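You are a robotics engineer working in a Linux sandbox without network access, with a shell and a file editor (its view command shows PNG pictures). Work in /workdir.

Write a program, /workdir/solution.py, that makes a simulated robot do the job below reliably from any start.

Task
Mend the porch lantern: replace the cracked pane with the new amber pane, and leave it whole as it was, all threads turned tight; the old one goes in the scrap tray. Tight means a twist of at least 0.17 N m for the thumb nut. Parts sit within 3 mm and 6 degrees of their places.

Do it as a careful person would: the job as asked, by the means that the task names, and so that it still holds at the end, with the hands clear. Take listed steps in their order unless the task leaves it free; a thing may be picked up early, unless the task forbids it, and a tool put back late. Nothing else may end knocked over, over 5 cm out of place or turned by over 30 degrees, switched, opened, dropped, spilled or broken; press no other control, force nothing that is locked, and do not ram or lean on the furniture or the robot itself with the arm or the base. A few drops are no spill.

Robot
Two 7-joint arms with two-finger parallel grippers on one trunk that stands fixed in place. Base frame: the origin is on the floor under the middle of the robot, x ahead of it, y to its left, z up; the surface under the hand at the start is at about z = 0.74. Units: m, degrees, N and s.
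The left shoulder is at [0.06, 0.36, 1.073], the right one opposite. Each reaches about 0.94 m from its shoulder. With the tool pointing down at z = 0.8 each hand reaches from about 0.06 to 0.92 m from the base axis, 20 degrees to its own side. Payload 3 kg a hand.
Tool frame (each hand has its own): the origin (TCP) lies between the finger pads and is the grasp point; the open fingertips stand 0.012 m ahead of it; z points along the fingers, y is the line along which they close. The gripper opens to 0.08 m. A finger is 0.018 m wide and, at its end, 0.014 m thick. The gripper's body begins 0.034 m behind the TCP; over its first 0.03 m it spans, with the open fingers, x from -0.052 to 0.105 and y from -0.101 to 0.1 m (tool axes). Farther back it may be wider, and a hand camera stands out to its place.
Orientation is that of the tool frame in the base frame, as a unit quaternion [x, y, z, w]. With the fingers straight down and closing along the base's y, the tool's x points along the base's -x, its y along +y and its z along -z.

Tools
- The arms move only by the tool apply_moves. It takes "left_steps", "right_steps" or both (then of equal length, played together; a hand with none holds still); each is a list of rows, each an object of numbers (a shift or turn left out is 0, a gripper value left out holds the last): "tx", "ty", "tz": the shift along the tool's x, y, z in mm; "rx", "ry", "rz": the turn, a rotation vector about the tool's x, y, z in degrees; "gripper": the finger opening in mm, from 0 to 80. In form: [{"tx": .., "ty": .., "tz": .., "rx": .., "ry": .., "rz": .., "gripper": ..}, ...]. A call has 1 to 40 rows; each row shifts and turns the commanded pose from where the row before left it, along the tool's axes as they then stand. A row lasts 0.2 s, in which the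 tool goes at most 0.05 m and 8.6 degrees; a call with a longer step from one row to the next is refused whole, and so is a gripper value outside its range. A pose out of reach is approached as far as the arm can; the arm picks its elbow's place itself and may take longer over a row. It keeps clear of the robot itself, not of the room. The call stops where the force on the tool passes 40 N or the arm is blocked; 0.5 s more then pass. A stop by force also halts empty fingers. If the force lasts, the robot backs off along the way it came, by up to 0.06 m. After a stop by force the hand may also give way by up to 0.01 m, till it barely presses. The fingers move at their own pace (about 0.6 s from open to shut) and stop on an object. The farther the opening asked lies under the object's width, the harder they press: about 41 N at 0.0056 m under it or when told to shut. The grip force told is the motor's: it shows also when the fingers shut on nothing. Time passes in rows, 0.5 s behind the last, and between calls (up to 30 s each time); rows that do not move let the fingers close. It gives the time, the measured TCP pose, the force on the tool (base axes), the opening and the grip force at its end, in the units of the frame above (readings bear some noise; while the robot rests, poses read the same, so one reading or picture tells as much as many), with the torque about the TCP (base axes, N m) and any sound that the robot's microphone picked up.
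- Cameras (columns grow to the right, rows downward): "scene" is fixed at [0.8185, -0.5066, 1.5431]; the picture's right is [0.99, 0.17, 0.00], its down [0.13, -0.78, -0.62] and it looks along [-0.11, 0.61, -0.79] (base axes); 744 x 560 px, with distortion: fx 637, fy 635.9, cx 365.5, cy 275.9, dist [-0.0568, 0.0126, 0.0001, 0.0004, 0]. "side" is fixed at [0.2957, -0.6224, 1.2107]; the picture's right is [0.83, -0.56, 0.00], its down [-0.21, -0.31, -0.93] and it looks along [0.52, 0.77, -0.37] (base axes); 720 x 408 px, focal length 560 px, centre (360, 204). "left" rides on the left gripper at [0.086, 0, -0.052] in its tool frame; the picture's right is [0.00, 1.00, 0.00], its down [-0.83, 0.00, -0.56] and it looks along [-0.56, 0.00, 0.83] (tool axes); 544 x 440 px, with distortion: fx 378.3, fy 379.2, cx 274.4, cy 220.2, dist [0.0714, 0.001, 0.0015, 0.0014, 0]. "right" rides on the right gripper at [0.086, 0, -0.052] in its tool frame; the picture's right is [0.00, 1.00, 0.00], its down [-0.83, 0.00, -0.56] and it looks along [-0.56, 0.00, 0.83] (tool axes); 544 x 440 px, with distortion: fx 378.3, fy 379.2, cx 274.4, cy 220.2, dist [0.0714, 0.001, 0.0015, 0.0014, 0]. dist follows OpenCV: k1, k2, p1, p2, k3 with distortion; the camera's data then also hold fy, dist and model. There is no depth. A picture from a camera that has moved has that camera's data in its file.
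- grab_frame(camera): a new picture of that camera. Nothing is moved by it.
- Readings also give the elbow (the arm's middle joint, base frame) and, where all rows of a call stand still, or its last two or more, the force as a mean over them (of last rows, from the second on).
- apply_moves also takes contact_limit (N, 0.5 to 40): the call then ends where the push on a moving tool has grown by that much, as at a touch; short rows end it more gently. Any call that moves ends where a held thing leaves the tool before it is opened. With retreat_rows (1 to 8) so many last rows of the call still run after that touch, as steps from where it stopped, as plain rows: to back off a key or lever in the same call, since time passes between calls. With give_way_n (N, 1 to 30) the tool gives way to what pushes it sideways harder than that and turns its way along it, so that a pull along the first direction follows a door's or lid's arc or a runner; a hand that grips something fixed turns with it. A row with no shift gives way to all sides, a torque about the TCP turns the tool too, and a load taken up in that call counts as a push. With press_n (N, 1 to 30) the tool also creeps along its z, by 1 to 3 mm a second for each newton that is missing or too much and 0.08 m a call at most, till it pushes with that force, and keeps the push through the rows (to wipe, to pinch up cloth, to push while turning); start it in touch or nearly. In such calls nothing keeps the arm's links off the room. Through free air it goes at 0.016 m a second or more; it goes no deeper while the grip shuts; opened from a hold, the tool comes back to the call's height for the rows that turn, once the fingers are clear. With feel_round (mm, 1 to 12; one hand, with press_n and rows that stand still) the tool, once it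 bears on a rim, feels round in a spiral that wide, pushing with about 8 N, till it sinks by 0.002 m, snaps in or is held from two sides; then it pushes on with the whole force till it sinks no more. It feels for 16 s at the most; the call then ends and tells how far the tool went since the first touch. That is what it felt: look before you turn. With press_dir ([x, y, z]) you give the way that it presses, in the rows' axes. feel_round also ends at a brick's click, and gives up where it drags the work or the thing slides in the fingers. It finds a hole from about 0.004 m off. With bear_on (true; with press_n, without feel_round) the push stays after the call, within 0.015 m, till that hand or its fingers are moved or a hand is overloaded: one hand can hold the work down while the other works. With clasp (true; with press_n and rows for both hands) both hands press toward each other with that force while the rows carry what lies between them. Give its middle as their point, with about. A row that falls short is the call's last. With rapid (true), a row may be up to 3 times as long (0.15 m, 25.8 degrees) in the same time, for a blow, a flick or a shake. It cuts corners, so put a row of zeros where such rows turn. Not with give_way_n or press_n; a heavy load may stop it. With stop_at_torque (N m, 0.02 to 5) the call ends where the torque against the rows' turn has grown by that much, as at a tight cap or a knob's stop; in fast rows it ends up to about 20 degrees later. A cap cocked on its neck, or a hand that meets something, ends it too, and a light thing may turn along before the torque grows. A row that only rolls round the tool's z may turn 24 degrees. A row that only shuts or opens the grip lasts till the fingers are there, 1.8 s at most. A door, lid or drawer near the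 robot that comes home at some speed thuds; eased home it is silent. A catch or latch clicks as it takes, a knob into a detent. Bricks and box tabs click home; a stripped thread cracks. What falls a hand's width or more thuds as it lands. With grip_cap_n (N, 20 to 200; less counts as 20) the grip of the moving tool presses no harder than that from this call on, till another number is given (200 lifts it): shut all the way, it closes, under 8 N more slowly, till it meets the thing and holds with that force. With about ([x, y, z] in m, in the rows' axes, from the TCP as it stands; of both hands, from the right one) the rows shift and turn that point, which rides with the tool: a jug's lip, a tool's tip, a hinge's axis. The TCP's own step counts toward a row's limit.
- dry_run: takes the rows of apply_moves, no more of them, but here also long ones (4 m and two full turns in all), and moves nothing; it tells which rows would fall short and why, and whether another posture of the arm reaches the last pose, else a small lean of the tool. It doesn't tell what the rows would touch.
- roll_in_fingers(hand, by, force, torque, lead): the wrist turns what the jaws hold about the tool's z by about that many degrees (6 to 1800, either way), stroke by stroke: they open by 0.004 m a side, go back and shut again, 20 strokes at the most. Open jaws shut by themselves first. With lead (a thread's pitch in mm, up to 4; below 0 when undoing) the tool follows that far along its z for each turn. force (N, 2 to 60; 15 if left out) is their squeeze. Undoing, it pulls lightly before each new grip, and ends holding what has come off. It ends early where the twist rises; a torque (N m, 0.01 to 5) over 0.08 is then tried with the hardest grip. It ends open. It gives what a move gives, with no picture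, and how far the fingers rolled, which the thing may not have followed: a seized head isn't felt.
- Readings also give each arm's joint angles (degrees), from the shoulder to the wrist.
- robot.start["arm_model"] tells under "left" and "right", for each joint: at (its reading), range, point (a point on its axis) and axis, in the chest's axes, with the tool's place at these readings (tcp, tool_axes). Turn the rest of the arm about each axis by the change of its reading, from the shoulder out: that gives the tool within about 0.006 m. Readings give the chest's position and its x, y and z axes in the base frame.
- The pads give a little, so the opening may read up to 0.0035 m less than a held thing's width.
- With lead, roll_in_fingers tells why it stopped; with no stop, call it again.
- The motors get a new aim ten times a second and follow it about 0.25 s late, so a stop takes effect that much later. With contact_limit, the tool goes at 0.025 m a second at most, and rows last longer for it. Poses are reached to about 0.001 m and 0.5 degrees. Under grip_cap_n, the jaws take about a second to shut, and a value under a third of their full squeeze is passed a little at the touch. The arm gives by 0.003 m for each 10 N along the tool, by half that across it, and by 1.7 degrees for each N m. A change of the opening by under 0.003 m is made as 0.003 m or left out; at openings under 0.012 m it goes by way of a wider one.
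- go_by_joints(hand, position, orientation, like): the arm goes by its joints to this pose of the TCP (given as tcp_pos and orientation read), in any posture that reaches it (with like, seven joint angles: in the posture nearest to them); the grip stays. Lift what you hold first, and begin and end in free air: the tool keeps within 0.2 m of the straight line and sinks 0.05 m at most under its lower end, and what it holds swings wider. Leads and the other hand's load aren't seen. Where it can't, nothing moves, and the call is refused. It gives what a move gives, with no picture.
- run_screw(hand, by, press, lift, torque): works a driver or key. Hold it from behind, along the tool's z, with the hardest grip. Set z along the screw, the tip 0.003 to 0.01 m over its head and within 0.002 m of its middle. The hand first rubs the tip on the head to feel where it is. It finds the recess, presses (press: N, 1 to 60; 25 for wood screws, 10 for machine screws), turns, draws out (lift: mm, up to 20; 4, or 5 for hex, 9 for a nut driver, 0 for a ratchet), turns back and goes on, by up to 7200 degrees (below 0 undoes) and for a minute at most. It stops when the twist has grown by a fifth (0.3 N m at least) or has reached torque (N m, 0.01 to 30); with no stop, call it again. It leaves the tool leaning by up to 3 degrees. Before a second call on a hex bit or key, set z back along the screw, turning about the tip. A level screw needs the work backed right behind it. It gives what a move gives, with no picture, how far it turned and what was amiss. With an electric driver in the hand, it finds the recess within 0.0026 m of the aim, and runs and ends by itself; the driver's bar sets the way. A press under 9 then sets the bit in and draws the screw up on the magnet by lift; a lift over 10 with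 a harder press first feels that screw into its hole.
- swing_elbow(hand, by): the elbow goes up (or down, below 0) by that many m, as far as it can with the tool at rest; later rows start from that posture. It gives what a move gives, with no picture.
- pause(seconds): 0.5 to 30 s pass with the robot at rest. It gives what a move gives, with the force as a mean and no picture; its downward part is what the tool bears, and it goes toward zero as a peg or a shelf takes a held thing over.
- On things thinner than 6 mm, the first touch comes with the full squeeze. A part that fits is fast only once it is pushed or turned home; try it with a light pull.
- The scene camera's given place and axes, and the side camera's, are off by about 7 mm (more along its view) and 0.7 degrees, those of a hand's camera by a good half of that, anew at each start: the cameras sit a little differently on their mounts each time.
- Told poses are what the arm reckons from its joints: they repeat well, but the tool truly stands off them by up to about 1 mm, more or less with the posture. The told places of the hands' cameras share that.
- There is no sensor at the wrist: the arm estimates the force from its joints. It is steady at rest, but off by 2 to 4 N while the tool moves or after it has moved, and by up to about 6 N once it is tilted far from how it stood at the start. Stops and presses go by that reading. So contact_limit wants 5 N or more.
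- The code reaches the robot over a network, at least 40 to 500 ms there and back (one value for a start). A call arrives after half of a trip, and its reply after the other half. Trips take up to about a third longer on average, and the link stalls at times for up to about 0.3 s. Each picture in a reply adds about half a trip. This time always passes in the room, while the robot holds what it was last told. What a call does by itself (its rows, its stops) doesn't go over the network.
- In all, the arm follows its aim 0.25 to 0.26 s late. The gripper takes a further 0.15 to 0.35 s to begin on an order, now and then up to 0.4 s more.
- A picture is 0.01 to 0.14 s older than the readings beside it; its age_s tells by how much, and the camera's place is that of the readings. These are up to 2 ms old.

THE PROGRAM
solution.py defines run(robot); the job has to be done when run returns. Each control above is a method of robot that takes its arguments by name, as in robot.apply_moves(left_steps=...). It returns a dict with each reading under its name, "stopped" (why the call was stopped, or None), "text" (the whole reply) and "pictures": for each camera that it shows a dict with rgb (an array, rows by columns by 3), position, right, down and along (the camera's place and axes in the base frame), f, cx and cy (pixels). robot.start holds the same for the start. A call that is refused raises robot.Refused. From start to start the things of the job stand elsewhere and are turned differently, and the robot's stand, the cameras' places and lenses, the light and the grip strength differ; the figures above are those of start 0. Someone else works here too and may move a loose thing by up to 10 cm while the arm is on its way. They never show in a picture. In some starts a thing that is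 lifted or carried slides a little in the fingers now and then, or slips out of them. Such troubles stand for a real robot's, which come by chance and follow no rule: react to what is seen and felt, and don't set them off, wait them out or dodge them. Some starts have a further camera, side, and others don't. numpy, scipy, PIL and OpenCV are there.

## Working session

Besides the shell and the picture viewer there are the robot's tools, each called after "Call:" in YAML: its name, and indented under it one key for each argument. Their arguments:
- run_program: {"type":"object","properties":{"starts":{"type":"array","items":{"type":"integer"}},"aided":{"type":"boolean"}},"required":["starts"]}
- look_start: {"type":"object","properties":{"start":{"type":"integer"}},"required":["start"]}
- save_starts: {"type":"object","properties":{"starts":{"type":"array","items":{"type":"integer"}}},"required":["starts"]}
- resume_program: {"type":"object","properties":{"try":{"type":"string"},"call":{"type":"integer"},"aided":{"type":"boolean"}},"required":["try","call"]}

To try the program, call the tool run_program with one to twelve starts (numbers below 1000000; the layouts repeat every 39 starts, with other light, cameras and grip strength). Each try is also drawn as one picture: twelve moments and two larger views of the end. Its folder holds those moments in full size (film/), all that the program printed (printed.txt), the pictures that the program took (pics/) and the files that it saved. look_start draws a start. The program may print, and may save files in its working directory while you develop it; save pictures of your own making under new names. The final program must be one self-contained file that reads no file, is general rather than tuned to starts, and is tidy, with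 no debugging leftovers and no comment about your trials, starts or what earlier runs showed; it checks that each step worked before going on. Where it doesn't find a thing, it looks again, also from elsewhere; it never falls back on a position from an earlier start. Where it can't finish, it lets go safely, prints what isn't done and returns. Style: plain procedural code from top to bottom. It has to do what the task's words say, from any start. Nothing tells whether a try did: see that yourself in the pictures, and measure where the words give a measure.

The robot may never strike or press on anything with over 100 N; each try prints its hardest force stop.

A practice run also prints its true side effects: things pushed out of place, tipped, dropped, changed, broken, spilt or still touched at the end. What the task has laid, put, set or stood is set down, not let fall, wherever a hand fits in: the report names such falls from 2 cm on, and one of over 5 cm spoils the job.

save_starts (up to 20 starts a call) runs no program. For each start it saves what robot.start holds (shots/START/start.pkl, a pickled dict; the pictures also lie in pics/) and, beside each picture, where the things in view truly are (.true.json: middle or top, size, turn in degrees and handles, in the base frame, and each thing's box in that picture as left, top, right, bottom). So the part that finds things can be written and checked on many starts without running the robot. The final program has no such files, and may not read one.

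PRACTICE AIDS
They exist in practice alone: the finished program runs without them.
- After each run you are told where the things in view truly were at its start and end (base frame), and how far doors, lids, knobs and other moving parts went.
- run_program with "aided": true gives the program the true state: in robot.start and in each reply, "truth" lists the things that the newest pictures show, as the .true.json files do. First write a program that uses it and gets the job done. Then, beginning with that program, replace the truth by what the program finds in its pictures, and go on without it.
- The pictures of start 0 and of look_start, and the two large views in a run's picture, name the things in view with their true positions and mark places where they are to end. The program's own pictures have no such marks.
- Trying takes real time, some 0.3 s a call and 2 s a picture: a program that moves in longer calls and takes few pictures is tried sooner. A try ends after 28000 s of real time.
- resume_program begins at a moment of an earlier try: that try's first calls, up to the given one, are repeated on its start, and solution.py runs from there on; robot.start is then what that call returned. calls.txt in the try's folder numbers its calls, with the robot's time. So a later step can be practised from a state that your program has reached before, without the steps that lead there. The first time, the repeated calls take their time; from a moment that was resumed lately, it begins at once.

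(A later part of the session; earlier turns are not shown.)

```bash
cd /workdir && cat src/job.py
```

```text
# Looking and grasping

def picture(hand):
    return developed(state["robot"].grab_frame(camera=hand)["pictures"][hand], state["mounts"].get(hand))


def look(hand, point, yaw, height, angle=28.0):
    """A picture of the point from that height above it, the line of sight at that angle to the vertical."""
    height = max(height, safe_height(hand) + 0.052 - point[2])
    yaw = handy_yaw(hand, point, yaw)
    back = height * np.tan(np.radians(angle)) - 0.086
    travel(hand, point[:3] + (height - 0.052) * UP - back * heading(yaw), yaw)
    return picture(hand)


def seek(hand, see, guess, name, height=0.17):
    """Finds a thing where it is thought to be, else from higher up, from another side and round about."""
    aside = -60 if hand == "left" else 60
    for attempt, (yaw, *by) in enumerate([(0, 0, 0), (0, 0, 0), (aside, 0, 0), (0, -0.18, 0), (0, 0, 0.2), (0, 0, -0.2),
                                          (0, 0.12, 0), (-aside, 0, 0)]):
        middle = at(guess[:2] + by, *guess[2:])
        found = see(look(hand, middle, yaw, 0.36 if attempt else height), middle)
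        if found is not None and (attempt or apart(found, middle) > 0.03):
            found = see(look(hand, found, 0, height), found)
        if found is not None:
            return found
    raise RuntimeError(name + " is not to be seen")


def free_place(hand, wish, radius, shun=None):
    """The nearest place to the wish with bare table round it, within reach and well away from what is to be shunned."""
    for yaw in (0, -60, 60):
        points, clearance = see_clearance(look(hand, at(wish, TABLE), yaw, 0.4, 24), wish)
        x, y = points[..., 0], points[..., 1]
        good = (clearance > radius) & (np.abs(apart((x, y), SHOULDER[hand]) - 0.57) < 0.2)
        if shun is not None:
            good &= apart((x, y), shun) > ELBOW_ROOM + 0.01
        if good.any():
            return points[good][np.argmin(apart((x[good], y[good]), wish))][:2]
    raise RuntimeError("there is no free place on the table")


def grasp(hand, see, pose, hold, opening, widths, above):
    """Takes a last look from just above and grips as hold(pose) says. Gives the thing's pose, or None on a miss."""
    position, yaw, lean = hold(pose)
    along = pointing_down(yaw, lean)[:, 2]
    if travel(hand, position - above * along, yaw, opening):
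        return None
    before, pose = pose, see(picture(hand), pose)
    if pose is None or apart(pose, before) > 0.012:
        return None
    position, yaw, lean = hold(pose)
    if settle(hand, position - min(above, 0.04) * along, yaw, lean) and not move(hand, position, yaw, lean, contact_limit=10):
        if widths[0] < grip(hand, 0) < widths[1]:
            return pose
    let_go(hand, opening)
    return None


def set_down(hand, position, yaw, opening, lean=UPRIGHT):
    """Lowers what is held till it rests on the table, and lets go."""
    if not travel(hand, position + 0.03 * UP, yaw) and holding(hand):
        move(hand, position - 0.006 * UP, yaw, lean, contact_limit=8)
    elif holding(hand):
        shift(hand, (position[2] - 0.006 - tool(hand)[0][2]) * UP, contact_limit=8)
    arrived = holding(hand)
    let_go(hand, opening)
    return arrived


# The lantern as a whole

def find_lantern(hand):
    """The roof looks the same after half a turn, but a lantern that has turned with a nut has left that stud in place."""
    studs = [stud_place(index, 0) for index in (0, 1)]
    pose = seek(hand, see_roof if state["roofed"] else see_frame, state["lantern"], "the lantern")
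    state["lantern"] = at(pose, POST_TOP, pose[3])
    if any(apart(stud_place(1 - index, 0), studs[index]) < 0.02 for index in (0, 1)):
        state["lantern"][3] += 180
    return state["lantern"]


def over_roof(point):
    return np.abs((point - state["lantern"][:3]) @ turn(state["lantern"][3]))[:2].max() < 0.066


def stud_place(index, z):
    return at(state["lantern"][:3] + turn(state["lantern"][3]) @ at(STUDS[index], 0), z)


def pane_place(lantern, z):
    """The pose of the pane to be changed, at that height, with the yaw pointing into the lantern."""
    yaw = lantern[3] + state["side"]
    return at(lantern[:3] - SIDE * heading(yaw), z, yaw)


def calibrate(hand):
    """Finds the error of the hand camera's mount by circling over the lantern."""
    sense = 1 if hand == "right" else -1
    for _ in range(3):
        lantern, views, poses = find_lantern(hand), [], []
        for yaw, rise, aside in ((-45, 0, 0), (0, 0, 0), (90, 0, 0), (180, 0, 0), (90, 0.1, -0.07), (0, 0.1, -0.07)):
            travel(hand, at(lantern, TABLE + 0.245 + rise) + aside * heading(sense * yaw + 45), sense * yaw)
            view = picture(hand)
            pose, share = match(view, ROOF_WITH_NUTS, lantern, 0.02, 4, max(view["slack"], 0.002))
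            if share > 0.55:
                views.append(view)
                poses.append(pose)
        if len(views) > 4:
            mount, pose = solve_mount(views, ROOF_WITH_NUTS, poses)
            if max(apart(fit(mounted(view, mount), ROOF_WITH_NUTS, pose, 0.0002)[0], pose) for view in views) < 0.0012:
                state["mounts"][hand], state["lantern"] = mount, pose
                return
    raise RuntimeError("the " + hand + " camera's pictures do not agree")


def grasp_knob(hand, roof, yaw):
    return grasp(hand, lambda *where: see_roof(*where, 0.002), roof,
                 lambda pose: (pose[:3] + KNOB * UP, yaw, UPRIGHT), 64, (0.03, 0.036), 0.05)


def move_lantern(goal):
    """Carries the lantern by its knob just over the table, or slides it if no nut holds the roof."""
    hand = min(SHOULDER, key=lambda name: max(apart(SHOULDER[name], goal), apart(SHOULDER[name], state["lantern"])))
    lift = 0.007 if any(state["screwed"]) else 0.0
    for _ in range(7):
        lantern = find_lantern(hand)
        swing = wrap(goal[3] - lantern[3])
        if apart(lantern, goal) < 0.003 and abs(swing) < 2.5:
            return
        yaw = np.clip(-swing / 2, -45, 45)
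        swing = np.clip(swing, -90, 90)
        if grasp_knob(hand, lantern, yaw) is not None:
            height = tool(hand)[0][2] + lift
            if not shift(hand, lift * UP, step=0.004):
                settle(hand, at(goal, height), yaw + swing, within=0.001, step=0.015)
            shift(hand, -lift * UP, step=0.003)
            here, yaw_now, _ = tool(hand)
            state["lantern"] = at(here, POST_TOP, lantern[3] + yaw_now - yaw)
            let_go(hand, 64)
    raise RuntimeError("the lantern could not be moved")


def keep_lantern_near(hand):
    lantern, work = find_lantern(hand), state["work"]
    if apart(lantern, work) > 0.05 or abs(wrap(lantern[3] - work[3])) > 40:
        move_lantern(work)


def inspect_pane(hand):
    """Looks at the pane to be changed from outside."""
    pane = pane_place(state["lantern"], SEAT + PANE_H / 2)
    view = look(hand, pane[:3] + 0.015 * UP, pane[3], 0.22, 38)
    return view, see_cracks(view, pane[:3] - PANE_T / 2 * heading(pane[3]), pane[3])


def bring_lantern_near():
    rest("right")
    rest("left")
    hand = nearest_hand(find_lantern("left"))
    calibrate(hand)
    home = state["home"] = state["lantern"]
    wish = home[0] - 0.22, np.clip(home[1] - 0.03, -0.05, 0.07)
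    state["work"] = at(free_place(hand, wish, 0.095), POST_TOP, home[3])
    move_lantern(state["work"])
    calibrate("right")
    calibrate("left")


def find_cracked_pane():
    facing = wrap(state["lantern"][3], 0, 90) - state["lantern"][3]
    for side in facing + np.array([0, -90, 90, 180] * 2):
        state["side"] = side
        hand = "right" if 45 < wrap(state["lantern"][3] + side) < 135 else "left"
        find_lantern(hand)
        cracks = inspect_pane(hand)[1]
        if cracks is not None and cracks > CRACKED:
            return
    raise RuntimeError("no pane looks cracked")


def put_lantern_back():
    home = state["home"]
    hand = nearest_hand(home)
    points, clearance = see_clearance(look(hand, at(home, TABLE), 0, 0.33, 12), home)
    if clearance[len(points) // 2, len(points) // 2] < 0.05:
        home = at(free_place(hand, home, 0.07), *home[2:])
    move_lantern(home)


# The thumb nuts

def stroke_ends(place):
    middle = mid_yaw("left", place)
    return middle - STROKE / 2, middle + STROKE / 2


def grasp_nut_on_stud(index, top, yaw):
    """Grips the nut on that stud, whose top is at that height. Gives where the grip is."""
    height = max(NUT_GRIP, top + 0.002)
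    for _ in range(3):
        nut = grasp("left", see_nut, at(stud_place(index, top), top, 0),
                    lambda pose: (at(pose, height), yaw, UPRIGHT), 34, (0.02, 0.025), 0.05)
        if nut is not None:
            return at(nut, height)
        find_lantern("left")
    raise RuntimeError("a nut could not be gripped on its stud")


def lantern_turn():
    """Lets go of the nut and sees by how much the lantern has turned along with it."""
    before = state["lantern"][3]
    let_go("left", 31)
    return wrap(find_lantern("left")[3] - before)


def regrip_nut(place, yaw):
    grip("left", 31)
    spin("left", yaw - tool("left")[1])
    move("left", place, yaw)
    if not 0.02 < grip("left", 0) < 0.025:
        raise RuntimeError("the fingers have lost the nut on its stud")


def run_nut(place, degrees):
    """Turns the gripped nut on its thread in quick strokes, anticlockwise if degrees is above 0."""
    sense, left = np.sign(degrees), abs(degrees)
    start = stroke_ends(place)[0 if sense > 0 else 1]
    for _ in range(int(left / STROKE) + 6):
        if abs(tool("left")[1] - start) > 10:
            regrip_nut(place, start)
        if sense < 0:
            shift("left", -0.002 * UP)
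        first = tool("left")[1]
        spin("left", sense * min(left, STROKE), stop_at_torque=0.3)
        done = abs(tool("left")[1] - first)
        left -= done
        place = at(place, np.clip(place[2] + sense * done * 2e-6, NUT_GRIP, NUT_GRIP + 0.002))
        if left < 10:
            return place
    raise RuntimeError("a nut binds on its thread")


def lift_nut_off(place):
    """Turns the gripped nut off the last of its thread under a light pull and lifts it till the stud shows bare."""
    for _ in range(4):
        regrip_nut(place, stroke_ends(place)[0])
        shift("left", 0.0016 * UP)
        play("left", [{"rz": -8, "tz": -0.04}] * (STROKE // 8))
        shift("left", 0.024 * UP, step=0.004)
        if holding("left") and see_stud(picture("left"), place) is None:
            move("left", place, contact_limit=12)
            if holding("left"):
                continue
        return
    raise RuntimeError("a nut will not come off its stud")


def unscrew(index):
    """Leaves the nut from that stud in the fingers, unless it slips out."""
    start = stroke_ends(stud_place(index, 0))[0]
    for rate in (4, 8, 24):
        grasp_nut_on_stud(index, NUT_TOP, start)
        shift("left", -0.003 * UP)
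        spin("left", 60, rate)
        loosened = 60 - lantern_turn()
        if loosened > 30:
            break
    else:
        raise RuntimeError("a nut will not come loose")
    place = run_nut(grasp_nut_on_stud(index, NUT_TOP, start), THREAD - loosened - 170)
    lift_nut_off(place)
    state["screwed"][index] = False


def parking_place(lantern):
    return free_place("left", state["work"][:2] + (-0.01, 0.24), 0.055, lantern)


def park_nut(hand, place):
    """False if the nut slips out on the way."""
    arrived = holding(hand) and set_down(hand, at(place, TABLE + 0.015), 0, 40)
    state["nut"] = tool(hand)[0][:2]
    return arrived


def nuts_on_roof():
    """The nuts that lie loose on the roof."""
    lantern = find_lantern("left")
    fixed = [stud_place(index, 0) for index in (0, 1) if state["screwed"][index]]
    return [nut for yaw in (0, -180) for nut in see_nuts_on(look("left", lantern, yaw, 0.22, 20), ROOF_TOP)
            if over_roof(nut) and all(apart(nut, stud) > 0.015 for stud in fixed)]


def grasp_loose_nut(hand, nut, height, yaw, opening):
    def see(view, guess):
        return min(see_nuts_on(view, nut[2] - 0.009), key=lambda found: apart(found, guess), default=None)

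    return grasp(hand, see, nut, lambda found: (at(found, height), yaw, UPRIGHT), opening, (0.012, 0.029), 0.06)


def clear_roof():
    """Moves any nut that has dropped on the roof to the table."""
    for _ in range(6):
        nuts = nuts_on_roof()
        if not nuts:
            return
        place = parking_place(state["lantern"])
        yaw = handy_yaw("left", nuts[0], bearing(nuts[0], state["lantern"]), 180)
        nut = grasp_loose_nut("left", nuts[0], NUT_GRIP, yaw, 40)
        if nut is not None:
            stud = min((stud_place(index, NUT_GRIP + 0.002) for index in (0, 1)), key=lambda top: apart(top, nut))
            if apart(stud, nut) < 0.011:
                lift_nut_off(stud)
            park_nut("left", place)
    raise RuntimeError("a dropped nut could not be taken off the roof")


def take_nuts_off():
    for index in (0, 1):
        keep_lantern_near("left")
        place = parking_place(state["lantern"])
        unscrew(index)
        if not park_nut("left", place):
            clear_roof()
        state["parked"].append(state["nut"])


def within_reach(nut):
    return apart(nut, SHOULDER["left"]) < 0.78 and nut[1] > -0.28


def find_nut():
    """A nut on the table, looked for where it was last and then all round the lantern."""
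    lantern = state["lantern"]
    views = [(place, 0) for place in [state["nut"]] + state["parked"]]
    for distances in ((0.13, 0.13, 0.13, 0.13), (0.33, 0.28, 0.33, 0.22)):
        views += [(lantern[:3] - distance * heading(yaw), yaw) for yaw, distance in zip((-90, 0, 90, 180), distances)]
    for place, yaw in views:
        view = look("left" if place[1] > -0.1 else "right", at(place, TABLE), yaw, 0.36, 18)
        for nut in sorted(see_nuts_on(view, TABLE), key=lambda nut: apart(nut, place)):
            sight = on_level(view, project(view, nut), ROOF_TOP)
            if not over_roof(sight) and nut[0] < state["home"][0] + 0.12 and 0.06 < apart(nut, lantern) < 0.55:
                return nut
    raise RuntimeError("a nut is not to be seen")


def tip_nut_over(nut):
    """Lays down a nut that stands on its rim and is gripped across it."""
    yaw = tool("left")[1]
    shift("left", 0.008 * UP)
    lean = np.array([0, -42.0, 0])
    move("left", at(nut, TABLE + 0.023), yaw, lean)
    move("left", at(nut, TABLE + 0.017), yaw, lean, contact_limit=8)
    let_go("left", 44)


def centre_nut(nut):
    """Grips a nut on the table from two sides in turn. True if it is then level and centred in the fingers."""
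    yaw = handy_yaw("left", nut, bearing(nut, state["lantern"]), span=105)
    if grasp_loose_nut("left", nut, TABLE + 0.015, yaw - 45, 44) is None:
        return False
    widths = [reading("left", "gripper_width")]
    for swing in (90, -90):
        grip("left", 36)
        spin("left", swing)
        widths.append(grip("left", 0))
        if min(widths) > 0.019:
< truncated lines 371-386 >
...]))
            move_lantern(at(free_place(nearest_hand(away), away[:2], 0.09, nut), *work[2:]))
        hand = "left" if within_reach(nut) else "right"
        if hand == "right" or apart(state["lantern"], work) > 0.06 and apart(nut, work) < ELBOW_ROOM + 0.005:
            place = parking_place(work) if hand == "left" else free_place("left", work[:2] - (0.1, 0.18), 0.04, work)
            yaw = handy_yaw(hand, nut, bearing(nut, state["lantern"]))
            if grasp_loose_nut(hand, nut, TABLE + 0.015, yaw, 44) is not None and not park_nut(hand, place):
                clear_roof()
        elif apart(state["lantern"], work) > 0.06:
            move_lantern(work)
        elif centre_nut(nut):
            return
    raise RuntimeError("a nut could not be picked up")


def start_nut(index):
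    """Sets a nut on that stud and gives it its first turn. True if it then sits there."""
    fetch_nut()
    start = stroke_ends(stud_place(index, 0))[1]
    stud = None
    for _ in range(3):
        guess = stud_place(index, STUD_TOP)
        travel("left", at(guess, OVER_LANTERN), start)
        stud = see_stud(picture("left"), guess)
        if stud is not None or not holding("left"):
            break
        find_lantern("left")
    if stud is None and holding("left"):
        raise RuntimeError("a stud is not to be seen")
    if not holding("left") or not settle("left", at(stud, STUD_TOP + 0.024), start, within=0.0005) or not holding("left"):
        park_nut("left", state["nut"])
        return False
    move("left", at(stud, STUD_TOP + 0.006), start, contact_limit=8)
    if holding("left") and tool("left")[0][2] > STUD_TOP + 0.0135:
        feel_round("left", 3)
    if holding("left"):
        shift("left", -0.002 * UP)
        spin("left", -90, 6)
    state["nut"] = stud[:2]
    if abs(lantern_turn()) > 20:
        raise RuntimeError("a nut has jammed on its stud")
    top = at(stud_place(index, 0), NUT_TOP + 0.006, 0)
    nut = see_nut(look("left", top, -90, 0.12), top)
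    return nut is not None and apart(nut, top) < 0.004


def tighten(index):
    """Screws the nut down till the lantern turns along with it or the fingers keep slipping, both past the twist asked for."""
    start, stops = stroke_ends(stud_place(index, 0))[1], 0
    run_nut(grasp_nut_on_stud(index, NUT_TOP + 0.0058, start), -(THREAD - 90 - 120))
    lantern_turn()
    for _ in range(16):
        grasp_nut_on_stud(index, NUT_TOP, start - 90)
        shift("left", -0.003 * UP)
        stops += spin("left", -45, 3, stop_at_torque=0.22)
        spin("left", -20, 2)
        if lantern_turn() < -8 or stops > 7:
            top = at(stud_place(index, 0), NUT_TOP, 0)
            nut = see_nut(look("left", top, -90, 0.12), top, 0.0029)
            return nut is not None and nut[2] < NUT_TOP + 0.0015
    return False


def put_nuts_on():
    for index in (1, 0):
        for _ in range(8):
            keep_lantern_near("left")
            if start_nut(index):
                break
            clear_roof()
        else:
            raise RuntimeError("a nut would not go on its stud")
        if not tighten(index):
            raise RuntimeError("a nut would not go tight on the roof")
        state["screwed"][index] = True


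# The roof

def find_roof():
    """The roof on the lantern, seated or not, or on the table."""
    roof, lantern = state["roof"], state["lantern"]
    if apart(roof, lantern) < 0.13:
        found = see_roof(look("right", lantern, 0, 0.2), at(lantern, POST_TOP + 0.006, roof[3]), 0.006)
        if found is not None:
            return found
    return seek("right", see_roof, at(roof, TABLE, roof[3]), "the roof")


def take_roof_off():
    keep_lantern_near("right")
    state["roof"] = state["lantern"]
    for _ in range(6):
        roof = state["roof"] = find_roof()
        if roof[2] < TABLE + 0.01 and apart(roof, state["lantern"]) > ELBOW_ROOM:
            state["roofed"] = False
            return
        place = free_place("right", state["work"][:2] + (-0.01, -0.23), 0.095, state["lantern"])
        yaw = 0 if roof[2] > TABLE + 0.01 else handy_yaw("right", roof, bearing(roof, state["lantern"]))
        if grasp_knob("right", roof, yaw) is not None:
            if shift("right", 0.02 * UP, step=0.005) and not holding("right"):
                let_go("right", 64)
                continue
            set_down("right", at(place, TABLE + KNOB), yaw, 64)
            state["roof"] = at(tool("right")[0], TABLE, roof[3])
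    raise RuntimeError("the roof could not be taken off")


def roof_is_seated(roof):
    if abs(roof[2] - POST_TOP) > 0.002:
        return False
    state["lantern"] = at(roof, POST_TOP, wrap(roof[3], state["lantern"][3], 180))
    for index in (0, 1):
        stud = stud_place(index, STUD_TOP)
        if see_stud(look("right", stud, 90, 0.12, 20), stud) is None:
            return False
    return True


def put_roof_on():
    for _ in range(6):
        roof = state["roof"] = find_roof()
        if roof_is_seated(roof):
            state["roofed"] = True
            return
        lantern = find_lantern("right") if roof[2] < TABLE + 0.01 else state["lantern"]
        first = handy_yaw("right", roof, bearing(roof, lantern)) if roof[2] < TABLE + 0.01 else 90
        roof = grasp_knob("right", roof, first)
        if roof is None:
            continue
        twist = roof[3] - first
        yaw = wrap(lantern[3] - twist, first, 180)
        travel("right", at(lantern, OVER_LANTERN), yaw)
        here = tool("right")[0]
        state["roof"] = at(here, POST_TOP, yaw + twist)
        if holding("right"):
            gripped = at(here, here[2] - KNOB, tool("right")[1] + twist)
            held = see_held_roof(picture("right"), gripped)
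            held = gripped if held is None else held
            goal = lantern[:3] + here - held[:3]
            yaw = tool("right")[1] + wrap(lantern[3] - held[3], 0, 180)
            if settle("right", goal + 0.018 * UP, yaw, within=0.0005):
                move("right", goal - 0.004 * UP, yaw, contact_limit=8)
                if holding("right") and tool("right")[0][2] > goal[2] + 0.004:
                    feel_round("right", 4)
        if holding("right") and tool("right")[0][2] > goal[2] + 0.016:
            shift("right", -0.04 * UP, contact_limit=8)
        let_go("right", 64)
    raise RuntimeError("the roof would not go on")


# The panes

def held_pane(hand, foot):
    """The middle of the held pane's lower edge in the tool's frame; foot is where it was at the grip."""
    position, yaw, _ = tool(hand)
    for aside in (0.0, -0.03, 0.03, -0.06):
        if aside:
            move(hand, position + aside * heading(0), yaw)
        here, yaw_now, lean = tool(hand)
        sight = see_pane_tip(picture(hand), here, pointing_down(yaw_now, lean)) if holding(hand) else None
        if sight is not None:
            camera, way = sight
            corner = camera + way * (foot[0] + PANE_W / 2 - camera[0]) / way[0]
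            if not corner[2] > foot[2] + 0.006:
                corner = camera + way * (foot[2] - camera[2]) / way[2]
            return corner - (PANE_W / 2, 0, 0)
    return None


def lay_in_tray(hand, tray, length):
    """Stands the held pane on the tray's floor and lets it sink back on one finger till it lies flat."""
    ahead = heading(wrap(tray[3], 0, 180))
    yaw, lean = handy_yaw(hand, tray, tray[3] + 90, 180), np.array([15.0, 0, 0])
    if pointing_down(yaw, lean)[:, 2] @ ahead < 0:
        lean = -lean
    along = pointing_down(yaw, lean)[:, 2]
    across = np.cos(np.radians(15)) * ahead + np.sin(np.radians(15)) * UP
    foot = at(tray, TABLE + 0.004) + 0.067 * ahead
    settle(hand, foot - length * along + 0.045 * UP, yaw, lean, step=0.03)
    move(hand, foot - length * along - 0.006 * UP, yaw, lean, contact_limit=8)
    grip(hand, 14)
    move(hand, foot - 0.098 * along, yaw, lean, step=0.006)
    grip(hand, 70)
    for slope in np.radians([40, 50, 60, 70, 78]):
        top = foot + PANE_H * (np.cos(slope) * UP - np.sin(slope) * ahead)
        move(hand, top + 0.033 * across + 0.006 * along, yaw, lean, step=0.006)
    shift(hand, -0.008 * ahead, step=0.002)
    shift(hand, 0.08 * UP)


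def lies_in_tray(hand, tray):
    view = look(hand, tray, 0, 0.28)
    floor = patch(view, tray[:3] + 0.006 * UP, heading(tray[3]), heading(tray[3] + 90), (0.077, 0.062), 0.002)[0]
    return warm_share(floor) > 0.38


def scrap_old_pane():
    hand = "right"
    tray = seek(hand, see_tray, at(state["home"][:2] + (0.02, -0.22), TABLE, 0), "the scrap tray")

    def hold(lantern):
        pane = pane_place(lantern, SEAT + PANE_H - 0.018)
        return pane[:3], handy_yaw(hand, pane, pane[3] + 90, 180), UPRIGHT

    for _ in range(5):
        find_lantern(hand)
        cracks = inspect_pane(hand)[1]
        if cracks is None or cracks < CRACKED:
            raise RuntimeError("the cracked pane is not where it was")
        if grasp(hand, see_frame, state["lantern"], hold, 24, (0.001, 0.005), 0.1) is None:
            continue
        shift(hand, (OVER_WITH_PANE - tool(hand)[0][2]) * UP, step=0.008)
        if holding(hand):
            travel(hand, at(tray, OVER_WITH_PANE), handy_yaw(hand, tray, tray[3] + 90, 180))
        if holding(hand):
            seen = see_tray(picture(hand), tray)
            tray = seek(hand, see_tray, tray, "the scrap tray") if seen is None else seen
            foot = held_pane(hand, np.array([0, 0, PANE_H - 0.018]))
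        if holding(hand):
            lay_in_tray(hand, tray, PANE_H - 0.008 if foot is None else foot[2])
        let_go(hand, 70)
        if lies_in_tray(hand, tray):
            return
    raise RuntimeError("the cracked pane is not in the tray")


def take_new_pane():
    """Draws the new pane out of its stand. Gives the middle of its lower edge in the tool's frame."""
    def hold(pane):
        yaw = wrap(pane[3], 0, 180)
        lean = np.array([pane[4] * np.sign(heading(yaw) @ heading(pane[3])), 0, 0])
        return pane[:3] + 0.024 * pointing_down(yaw, lean)[:, 2], yaw, lean

    for _ in range(5):
        pane = state["new pane"] = seek("left", see_new_pane, state["new pane"], "the new pane")
        pane = grasp("left", see_new_pane, pane, hold, 30, (0.001, 0.005), 0.075)
        if pane is not None:
            position, yaw, lean = tool("left")
            axes = pointing_down(yaw, lean)
            foot = (pane[:3] - position) @ axes + (0, 0, PANE_H)
            shift("left", -0.06 * axes[:, 2], step=0.008)
            if holding("left"):
                return foot
            let_go("left", 30)
    raise RuntimeError("the new pane could not be taken from its stand")


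def regrip_pane(length):
    """Stands the held pane on the table to set it straight and grips it anew. Gives its foot in the tool's frame."""
    place = free_place("left", state["lantern"][:2] + (-0.06, 0.2), 0.055, state["lantern"])
    yaw = handy_yaw("left", place, bearing(place, state["lantern"]))
    travel("left", at(place, TABLE + length + 0.03), yaw)
    move("left", at(place, TABLE + length - 0.008), yaw, contact_limit=8)
    grip("left", 13)
    settle("left", at(place, TABLE + PANE_H - 0.024), yaw)
    grip("left", 0)
    return np.array([np.nan, 0, tool("left")[0][2] - TABLE])


def lower_into_slots(foot):
    """Lines the held pane up with its slots and lowers it to its seat. False if it catches on the way."""
    for height, descend in ((STUD_TOP + 0.03, False), (POST_TOP + 0.005, True)):
        for checked in (False, True):
            slot = pane_place(state["lantern"], height)
            yaw = handy_yaw("left", slot, slot[3] - 90, 180)
            goal = slot[:3] - pointing_down(yaw) @ foot
            if descend and not checked and move("left", goal, yaw, contact_limit=7):
                return False
            if not settle("left", goal, yaw, within=0.0004) or not holding("left"):
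                return False
            if not checked:
                seen = see_frame(picture("left"), state["lantern"])
                if seen is None or apart(seen, state["lantern"]) > 0.008:
                    return False
                state["lantern"] = seen
    shift("left", -0.007 * UP, step=0.002)
    wiggle = [(0, 1), (0, -1), (0, -1), (0, 1), (1, 1), (0, -1), (0, -1), (-1, 0), (-1, 0), (0, 1), (0, 1), (1, -1)]
    play("left", [{"tx": along, "ty": 1.6 * across} for along, across in wiggle])
    if shift("left", -0.012 * UP, contact_limit=7):
        return False
    shift("left", (max(SEAT + foot[2] - 0.002, STUD_TOP - 0.032) - tool("left")[0][2]) * UP, contact_limit=12)
    return True


def pane_is_seated():
    find_lantern("left")
    view, cracks = inspect_pane("left")
    top = pane_place(state["lantern"], SEAT + PANE_H) + (0, 0, 0, 90)
    seen = see_pane_top(view, [top])
    return cracks is not None and seen is not None and abs((seen - top)[:3] @ heading(top[3] + 90)) < 0.002


def fit_new_pane():
    state["new pane"] = at(state["home"][:2] + (0, 0.16), TABLE + 0.127, 0)
    find_lantern("left")
    foot = take_new_pane()
    for attempt in range(5):
        slot = pane_place(state["lantern"], OVER_WITH_PANE)
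        travel("left", slot[:3] - 0.085 * heading(slot[3]), handy_yaw("left", slot, slot[3] - 90, 180))
        seen = held_pane("left", foot)
        if seen is not None and lower_into_slots(seen):
            let_go("left", 24)
            if pane_is_seated():
                return
            raise RuntimeError("the new pane does not sit right")
        if not holding("left"):
            let_go("left", 24)
            if pane_is_seated():
                return
            raise RuntimeError("the new pane has dropped")
        shift("left", (OVER_WITH_PANE - tool("left")[0][2]) * UP, step=0.008)
        find_lantern("left")
        foot = regrip_pane(foot[2] if seen is None else seen[2])
    raise RuntimeError("the new pane would not go into its slots")


# The job

def withdraw():
    """Sets down whatever is still held and takes both hands clear."""
    for hand in sorted(REST, key=lambda name: name != state["working"]):
        if holding(hand):
            shift(hand, (TABLE + 0.012 - tool(hand)[0][2]) * UP, contact_limit=8)
            let_go(hand, reading(hand, "gripper_width") * 1000 + 12)
        rest(hand)


def run(robot):
    state.clear()
    state.update(robot=robot, now=robot.start, mounts={}, shut={"left": False, "right": False}, working=None,
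                 lantern=np.array([0.72, 0.05, POST_TOP, 0.0]), roofed=True, screwed=[True, True], parked=[])
    steps = [bring_lantern_near, find_cracked_pane, take_nuts_off, take_roof_off, scrap_old_pane,
             fit_new_pane, put_roof_on, put_nuts_on, put_lantern_back]
    try:
        while steps:
            steps[0]()
            steps.pop(0)
        print("The lantern is mended.")
    except (RuntimeError, robot.Refused) as trouble:
        print(f"Stopped, as {trouble}. Not done:", ", ".join(step.__name__.replace("_", " ") for step in steps))
    withdraw()
```

```bash
cd /workdir && sed -n 365,392p src/job.py; cat src/things.py
```

```text
    widths = [reading("left", "gripper_width")]
    for swing in (90, -90):
        grip("left", 36)
        spin("left", swing)
        widths.append(grip("left", 0))
        if min(widths) > 0.019:
            return True
        if widths[-1] > 0.019:
            tip_nut_over(tool("left")[0])
            return False
    let_go("left", 44)
    return False


def fetch_nut():
    """Leaves a nut in the left hand. One that lies by the lantern or out of reach is first put somewhere handier."""
    work = state["work"]
    for _ in range(12):
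        nut = find_nut()
        state["nut"] = nut[:2]
        if apart(nut, state["lantern"]) < ELBOW_ROOM:
            away = nut + (ELBOW_ROOM + 0.03) * heading(bearing(nut, state["lantern"]))
            move_lantern(at(free_place(nearest_hand(away), away[:2], 0.09, nut), *work[2:]))
        hand = "left" if within_reach(nut) else "right"
        if hand == "right" or apart(state["lantern"], work) > 0.06 and apart(nut, work) < ELBOW_ROOM + 0.005:
            place = parking_place(work) if hand == "left" else free_place("left", work[:2] - (0.1, 0.18), 0.04, work)
            yaw = handy_yaw(hand, nut, bearing(nut, state["lantern"]))
            if grasp_loose_nut(hand, nut, TABLE + 0.015, yaw, 44) is not None and not park_nut(hand, place):


# The things of the job, as the cameras see them

SEARCH = 0.16  # how far round a guess a thing is looked for
CRACKED = 0.02  # the share of dark lines from which a pane counts as cracked
STUDS = np.array([[-SIDE, SIDE], [SIDE, -SIDE]])
ROOF = np.vstack([box(0.1286, 0.1286, 0.003, 0), circle(0.036, 0.004, 0, 32), circle(0.017, 0.047, 0)])
ROOF_WITH_NUTS = np.vstack([ROOF] + [placed(circle(0.01185, 0.018, 1), at(stud, 0, 0)) for stud in STUDS])
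ROOF_WITH_HOLES = np.vstack([ROOF] + [placed(circle(0.0045, 0.004, 0, 12), at(stud, 0, 0)) for stud in STUDS])
NUT = np.vstack([circle(0.01185, 0, 1, 36), circle(0.0034, 0, -1, 12)])
PANE_TOP = np.vstack([box(PANE_W, PANE_T, 0, 1)] + [box(PANE_W, PANE_T, 0, 1, spacing=1)[1::2]] * 3)
WALL = np.vstack([box(PANE_W, PANE_T, -0.001, 1, (0, SIDE), 0.006), box(0.018, 0.018, 0, 0, (SIDE, SIDE), 0.002)])
FRAME = np.vstack([placed(WALL, at((0, 0), 0, yaw)) for yaw in (0, 90, 180, 270)])
TRAY = np.vstack([box(0.154, 0.123, 0.025, -1), box(0.16, 0.13, 0.025, 1), box(0.15, 0.119, 0.004, 1)])
STAND = box(0.11, 0.06, 0.03, 0, spacing=0.003)


def ring(view, middle, radius):
    """The colours in view on a level circle."""
    points = middle + radius * np.array([[heading(angle) for angle in range(0, 360, 15)]])
    colours = sample(view, project(view, points))[0]
    return colours[np.isfinite(colours[:, 0])]


def warm_share(colours):
    return np.mean(tint(colours)[0] > 0.28) if colours.size else 0.5


def see_roof(view, guess, slack=0.0002):
    """The roof's pose, turned so that its holes lie at STUDS and as near to the guess as that allows."""
    pose, share = match(view, ROOF, guess, SEARCH, 45, max(slack, view["slack"]))
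    if share < 0.6 or warm_share(ring(view, pose[:3] + 0.004 * UP, 0.044)) > 0.4:
        return None
    marks = np.ones(2)
    for quarter in (0, 1):
        for hole in STUDS:
            middle = pose[:3] + turn(pose[3] + 90 * quarter) @ at(hole, 0.004)
            spot, around = ring(view, middle, 0.0028), ring(view, middle, 0.015)
            if len(spot) and len(around):
                marks[quarter] = max(marks[quarter], np.abs(spot - np.median(around, axis=0)).mean())
    return at(pose, pose[2], wrap(pose[3] + 90 * (marks[1] > 2.5 * marks[0] + 2), guess[3], 180))


def see_held_roof(view, guess):
    """The pose of the roof in the fingers, which may have slid down from the guess."""
    fits = [fit(view, ROOF_WITH_HOLES, guess - (0, 0, slide, 0), 0.002) for slide in np.arange(5) * 0.002]
    pose, share = fit(view, ROOF_WITH_HOLES, max(fits, key=lambda found: found[1])[0], 0.002)
    return pose if share > 0.42 else None


def see_frame(view, guess):
    """The pose of the open lantern's top."""
    pose, share = match(view, FRAME, guess, SEARCH, 44)
    return pose if share > 0.45 else None


def see_tray(view, guess):
    pose, share = match(view, TRAY, guess, SEARCH, 90)
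    return pose if share > 0.4 and warm_share(ring(view, pose[:3] + 0.025 * UP, 0.059)) < 0.45 else None


def see_pane_top(view, guesses):
    top, share = max((fit(view, PANE_TOP, guess, 0.0002) for guess in guesses), key=lambda found: found[1])
    strip = patch(view, top[:3], heading(top[3]), UP, (0.035, 0), 0.002)[0]
    return top if share > 0.45 and warm_share(strip[np.isfinite(strip[..., 0])]) > 0.7 else None


def see_new_pane(view, guess):
    """The pose of the top edge of the pane in its stand, and then the pane's lean."""
    best, warmest = None, 0.0
    for stand in candidates(view, STAND, at(guess, TABLE, guess[3]), SEARCH, 90, 16):
        stand, share = fit(view, STAND, stand, 0.0002)
        across = heading(stand[3] + 90)
        guesses = [at(stand[:3] + off * across, TABLE + 0.127, stand[3]) for off in (-0.006, 0, 0.006)]
        top = see_pane_top(view, guesses) if share > 0.6 else None
        if top is not None:
            lean = np.degrees((top - stand)[:3] @ across / PANE_H)
            face = patch(view, top[:3] - 0.02 * UP, heading(top[3]), UP, (0.035, 0), 0.002)[0]
            warmth = share + np.median(tint(face)[0])
            if abs(lean) < 4.5 and warmth > warmest:
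                best, warmest = np.append(top, lean), warmth
    return best


def see_nut(view, guess, slack=0.0002):
    """The pose of a level nut's top."""
    pose, share = match(view, NUT, guess, 0.008, 0, slack)
    return pose if share > 0.6 and warm_share(ring(view, pose[:3], 0.008)) > 0.75 else None


def blobs(view, mask, z):
    """Middle, width and length of each compact patch of the mask, were it at that height."""
    mask = cv2.morphologyEx(mask.astype(np.uint8), cv2.MORPH_OPEN, np.ones((3, 3)))
    found = []
    for rim in cv2.findContours(mask, cv2.RETR_EXTERNAL, cv2.CHAIN_APPROX_NONE)[0]:
        hull = cv2.moments(cv2.convexHull(rim))
        whole = rim.min() > 0 and (rim.max(axis=0) < np.flip(mask.shape) - 1).all()
        if whole and hull["m00"] > 15 and cv2.contourArea(rim) > 0.75 * hull["m00"]:
            middle = on_level(view, (hull["m10"] / hull["m00"], hull["m01"] / hull["m00"]), z)
            pixel = (middle - view["position"]) @ view["axes"][:, 2] / view["lens"][0, 0]
            found.append((middle, *(np.sort(cv2.minAreaRect(rim)[1]) + 1) * pixel))
    return found


def see_stud(view, guess):
    """The top of a bare stud that stands out of the roof."""
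    for middle, width, length in blobs(view, tint(view["rgb"])[0] > 0.28, (ROOF_TOP + STUD_TOP) / 2):
        if apart(middle, guess) < 0.005 and 0.004 < width < 0.009 and length < 0.015:
            return at(middle, STUD_TOP)
    return None


def see_nuts_on(view, level):
    """The middles of the nuts that lie on that level, flat or on their rims."""
    warmth, hue = tint(view["rgb"])
    return [middle for middle, width, length in blobs(view, (warmth > 0.33) & (hue > 0.59), level + 0.009)
            if 0.0125 < width < 0.031 and 0.021 < length < 0.036 and warm_share(ring(view, middle, 0.021)) < 0.55]


def see_cracks(view, middle, yaw):
    """The share of dark lines in the upright pane that faces along the yaw, or None if there is no pane."""
    face = patch(view, middle, heading(yaw + 90), UP, (0.022, 0.025), 0.0005)[0]
    glow = face @ GLOW
    if not np.isfinite(glow).all() or np.mean(tint(face)[0] > 0.5) < 0.6:
        return None
    return np.mean(glow < 0.85 * cv2.GaussianBlur(glow, (0, 0), 10))


def see_pane_tip(view, position, axes):
    """The line of sight, in the tool's frame, to the lower corner of the pane in the fingers."""
    near_edge = position + np.array([[PANE_W / 2, 0, 0.04], [PANE_W / 2, 0, 0.18]]) @ axes.T
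    (column, row), (top_column, top_row) = project(view, near_edge)
    rows = np.arange(row, max(top_row, 1), -0.25)
    columns = np.interp(rows, (top_row, row), (top_column, column))[:, None] + np.arange(-16, 16.1, 0.25)
    strip = sample(view, np.dstack([columns, np.broadcast_to(rows[:, None], columns.shape)]))
    chroma = strip[..., 0] - strip[..., 2]
    peak = np.median(chroma[:40].max(axis=1))
    labels = cv2.connectedComponents((chroma > peak / 2).astype(np.uint8))[1]
    pane = labels == labels[0, np.argmax(chroma[0])]
    last = np.flatnonzero(pane.any(axis=1))[-1]
    end = slice(last - 24, last - 7)
    if peak < 30 or not 24 < last < len(rows) - 1 or not 4 < pane[end].sum(axis=1).mean() / 4 < 11:
        return None
    return (view["position"] - position) @ axes, ray(view, (columns[end][pane[end]].mean(), rows[last])) @ axes


def see_clearance(view, middle):
    """Points of the table round the middle, and how far each lies from anything but bare table."""
    flat, points = patch(view, at(middle, TABLE), (1, 0, 0), (0, 1, 0), (0.3, 0.3), 0.002)
    light = cv2.GaussianBlur(np.log(flat.mean(axis=2) + 15), (5, 5), 1.0)
    bare = (np.hypot(*np.gradient(light)) < 0.04) & (np.abs(tint(flat)[0]) < 0.2)
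    return points, cv2.distanceTransform(np.pad(bare, 1).astype(np.uint8), cv2.DIST_L2, 5)[1:-1, 1:-1] * 0.002
```

```bash
cd /workdir && cat src/vision.py
```

```text
# Cameras

def mounted(view, mount):
    """The view with its camera shifted and turned by the error of its mount."""
    position, axes = view["told"]
    return dict(view, position=position + axes @ mount[:3], axes=axes @ rotation(mount[3:]))


def developed(shot, mount):
    """A hand camera's picture above the fingers, white-balanced and smoothed; the mount may be None if unknown."""
    rgb = shot["rgb"][:330].astype(np.float32)
    grey = np.ptp(rgb, axis=2) < 0.22 * rgb.max(axis=2)
    cast = rgb[grey].mean(axis=0) if grey.mean() > 0.05 else np.ones(3, np.float32)
    axes = Rotation.from_matrix(np.column_stack([shot["right"], shot["down"], shot["along"]])).as_matrix()
    lens = np.array([[shot["f"], 0, shot["cx"]], [0, shot.get("fy", shot["f"]), shot["cy"]], [0, 0, 1]])
    view = {"rgb": cv2.GaussianBlur(rgb * (cast.mean() / cast), (0, 0), 0.7), "lens": lens,
            "dist": np.array(shot.get("dist", np.zeros(5)), float), "told": (np.array(shot["position"]), axes),
            "slack": 0.006 if mount is None else 0.0}
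    return mounted(view, np.zeros(6) if mount is None else mount)


def project(view, points):
    local = (points - view["position"]) @ view["axes"]
    x, y = np.moveaxis(local[..., :2] / np.maximum(local[..., 2:], 0.001), -1, 0)
    k1, k2, p1, p2, k3 = view["dist"]
    r2 = np.minimum(x * x + y * y, 2.0)
    swell = 1 + r2 * (k1 + r2 * (k2 + r2 * k3))
    bent = [x * swell + 2 * p1 * x * y + p2 * (r2 + 2 * x * x), y * swell + p1 * (r2 + 2 * y * y) + 2 * p2 * x * y]
    return np.stack(bent, axis=-1) * np.diag(view["lens"])[:2] + view["lens"][:2, 2]


def ray(view, pixel):
    flat = cv2.undistortPoints(np.array([[pixel]], float), view["lens"], view["dist"]).ravel()
    return view["axes"] @ np.append(flat, 1.0)


def on_level(view, pixel, z):
    way = ray(view, pixel)
    return view["position"] + way * (z - view["position"][2]) / way[2]


def sample(view, pixels):
    """Colours at a 2-d array of pixels, NaN outside the picture."""
    return cv2.remap(view["rgb"], pixels.astype(np.float32), None, cv2.INTER_LINEAR, borderValue=(np.nan,) * 3)


def patch(view, middle, first, second, half, cell):
    """The picture as it falls on a rectangle in the room, and that rectangle's points."""
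    a, b = (np.arange(-round(size / cell), round(size / cell) + 1) * cell for size in half)
    points = middle + a[:, None, None] * np.asarray(first) + b[None, :, None] * np.asarray(second)
    return sample(view, project(view, points)), points


def tint(rgb):
    """Warmth (0 for grey, 1 for no blue) and hue (0 for red, 1 for yellow)."""
    red, green, blue = np.moveaxis(np.nan_to_num(rgb), -1, 0)
    return (red - blue) / np.maximum(np.maximum(red, green), 30), (green - blue) / np.maximum(red - blue, 1)


# Outlines: rows of a point, the edge's direction, and 1, -1 or 0 for more, less or any glow on its left

GLOW = np.array([1.0, 0.2, -0.6], np.float32)


def polygon(corners, z, shade, spacing=0.004):
    rows = []
    for start, end in zip(np.array(corners), np.roll(corners, -1, axis=0)):
        length = np.linalg.norm(end - start)
        count = max(round(length / spacing), 1)
        rows += [[*start + (end - start) * (k + 0.5) / count, z, *(end - start) / length, 0, shade] for k in range(count)]
    return np.array(rows)


def box(length, width, z, shade, middle=(0, 0), spacing=0.004):
    corners = np.array([[-1, -1], [1, -1], [1, 1], [-1, 1]]) * (length / 2, width / 2) + middle
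    return polygon(corners, z, shade, spacing)


def circle(radius, z, shade, count=24):
    return np.array([[*radius * heading(a)[:2], z, *heading(a + 90), shade] for a in np.arange(count) * 360 / count])


def placed(outline, pose):
    axes = turn(pose[3])
    return np.column_stack([outline[:, :3] @ axes.T + pose[:3], outline[:, 3:6] @ axes.T, outline[:, 6]])


def edges(view, outline, reach):
    """For each outline point: the strongest edge nearby, its normal, whether there is one, and whether it is in view."""
    pixels = project(view, outline[:, :3])
    along = project(view, outline[:, :3] + 0.0005 * outline[:, 3:6]) - pixels
    along /= np.linalg.norm(along, axis=1, keepdims=True) + 1e-9
    across = along[:, ::-1] * (1, -1)
    steps = np.arange(-2 * reach - 2, 2 * reach + 3) / 2
    line = pixels[:, None] + steps[:, None] * across[:, None]
    profile = np.mean([sample(view, line + k * along[:, None]) for k in (-1.5, 0, 1.5)], axis=0)
    shown = np.isfinite(profile).all(axis=(1, 2))
    slope, steps, shade = np.nan_to_num(profile[:, 4:] - profile[:, :-4]), steps[2:-2], outline[:, 6:]
    strength = np.where(shade == 0, np.sqrt((slope ** 2).mean(axis=2)), shade * (slope @ GLOW))
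    before, peak, after = strength[:, :-2], strength[:, 1:-1], strength[:, 2:]
    merit = np.where((peak >= before) & (peak > after) & (peak > 2.5), np.sqrt(np.abs(peak)), 0)
    best = np.arange(len(outline)), np.argmax(merit * np.exp(-(steps[1:-1] / reach) ** 2), axis=1)
    bend = np.minimum(before[best] - 2 * peak[best] + after[best], -1e-6)
    offset = steps[1:-1][best[1]] + np.clip((before[best] - after[best]) / bend / 4, -0.5, 0.5)
    return pixels + offset[:, None] * across, across, shown & (merit[best] > 0), shown


def misses(view, outline, marks):
    pixels, across, found, _ = marks
    return ((project(view, outline[:, :3]) - pixels) * across).sum(axis=1) * found


def fit(view, outline, pose, slack):
    """The pose (x, y, z, yaw) laid on the picture's edges, and the share of the outline that they bear out."""
    level, scale = pose[2], np.array([0.001, 0.001, 0.001, 1.0])
    for reach in (6, 3, 2):
        marks = edges(view, placed(outline, pose), reach)

        def cost(change):
            trial = pose + change * scale
            miss = misses(view, placed(outline, trial), marks)
            return np.concatenate([miss / np.sqrt(1 + (3 * miss / reach) ** 2), [(trial[2] - level) / slack], 0.03 * change])

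        pose = pose + least_squares(cost, np.zeros(4), max_nfev=15).x * scale
    close = marks[2] & (np.abs(misses(view, placed(outline, pose), marks)) < 1.0)
    return pose, close.sum() / max(marks[3].sum(), 0.6 * len(outline))


def candidates(view, outline, guess, reach, swing, count, cell=0.002):
    """The poses within reach and swing of the guess at which the outline best matches the picture's edges."""
    size, rim = int(reach / cell) + 1, int(np.linalg.norm(outline[:, :2], axis=1).max() / cell) + 2
    slopes, fields = {}, {}
    for z in set(outline[:, 2]):
        flat = patch(view, guess[:3] + z * UP, (1, 0, 0), (0, 1, 0), [(size + rim) * cell] * 2, cell / 2)[0]
        flat = cv2.GaussianBlur(flat, (5, 5), 1.0)
        slopes[z] = [np.nan_to_num(slope[::2, ::2]) for slope in np.gradient(flat, axis=(0, 1))]
    yaws = guess[3] + np.arange(-swing, swing + 1, 2.0)
    scores = np.zeros((len(yaws), 2 * size + 1, 2 * size + 1), np.float32)
    for score, yaw in zip(scores, yaws):
        for z, (x, y, _, dx, dy, _, shade) in zip(outline[::2, 2], placed(outline[::2], np.array([0, 0, 0, yaw]))):
            key = z, round(np.degrees(np.arctan2(dy, dx)) / 15) % 24, shade
            if key not in fields:
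                cos, sin, _ = heading(key[1] * 15).astype(np.float32)
                across, along = cos * slopes[z][1] - sin * slopes[z][0], cos * slopes[z][0] + sin * slopes[z][1]
                along = np.abs(along).mean(axis=2)
                across = np.maximum(shade * (across @ GLOW), 0) if shade else np.abs(across).mean(axis=2)
                fields[key] = np.maximum(across - along, 0) / (across + along + 1.5)
            row, column = rim + round(x / cell), rim + round(y / cell)
            score += fields[key][row:row + 2 * size + 1, column:column + 2 * size + 1]
    poses = []
    for _ in range(count):
        layer, row, column = np.unravel_index(np.argmax(scores), scores.shape)
        poses.append(np.array([guess[0] + (row - size) * cell, guess[1] + (column - size) * cell, guess[2], yaws[layer]]))
        scores[max(layer - 4, 0):layer + 5, max(row - 2, 0):row + 3, max(column - 2, 0):column + 3] = 0
    return poses


def match(view, outline, guess, reach, swing, slack=0.0002):
    """The best fit near the guess; slack is how unsure its height is."""
    levels = np.arange(-int(slack / 0.003), int(slack / 0.003) + 1) * 0.006
    fits = [fit(view, outline, pose, slack) for level in levels
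            for pose in candidates(view, outline, guess + (0, 0, level, 0), reach, swing, 4)]
    return max(fits, key=lambda found: found[1])


def solve_mount(views, outline, poses):
    """The error of the camera's mount that brings several views of the standing lantern into accord."""
    scale = np.array([0.003, 0.003, 0.006, 0.35, 0.35, 0.35, 0.001, 0.001, 1.0])
    values = np.append(np.zeros(6), np.mean(poses, axis=0)[[0, 1, 3]])
    for spread in (20.0, 1.0, 0.6):
        marks = [edges(view, placed(outline, pose), 2) for view, pose in zip(views, poses)]

        def cost(change):
            trial = values + change * scale
            shape = placed(outline, np.insert(trial[6:], 2, POST_TOP))
            miss = np.concatenate([misses(mounted(view, trial[:6]), shape, mark) for view, mark in zip(views, marks)])
            return np.concatenate([miss / np.sqrt(1 + (miss / spread) ** 2), 1.5 * (trial / scale)[:6]])

        values = values + least_squares(cost, np.zeros(9)).x * scale
        views, poses = [mounted(view, values[:6]) for view in views], [np.insert(values[6:], 2, POST_TOP)] * len(views)
    return values[:6], poses[0]
```

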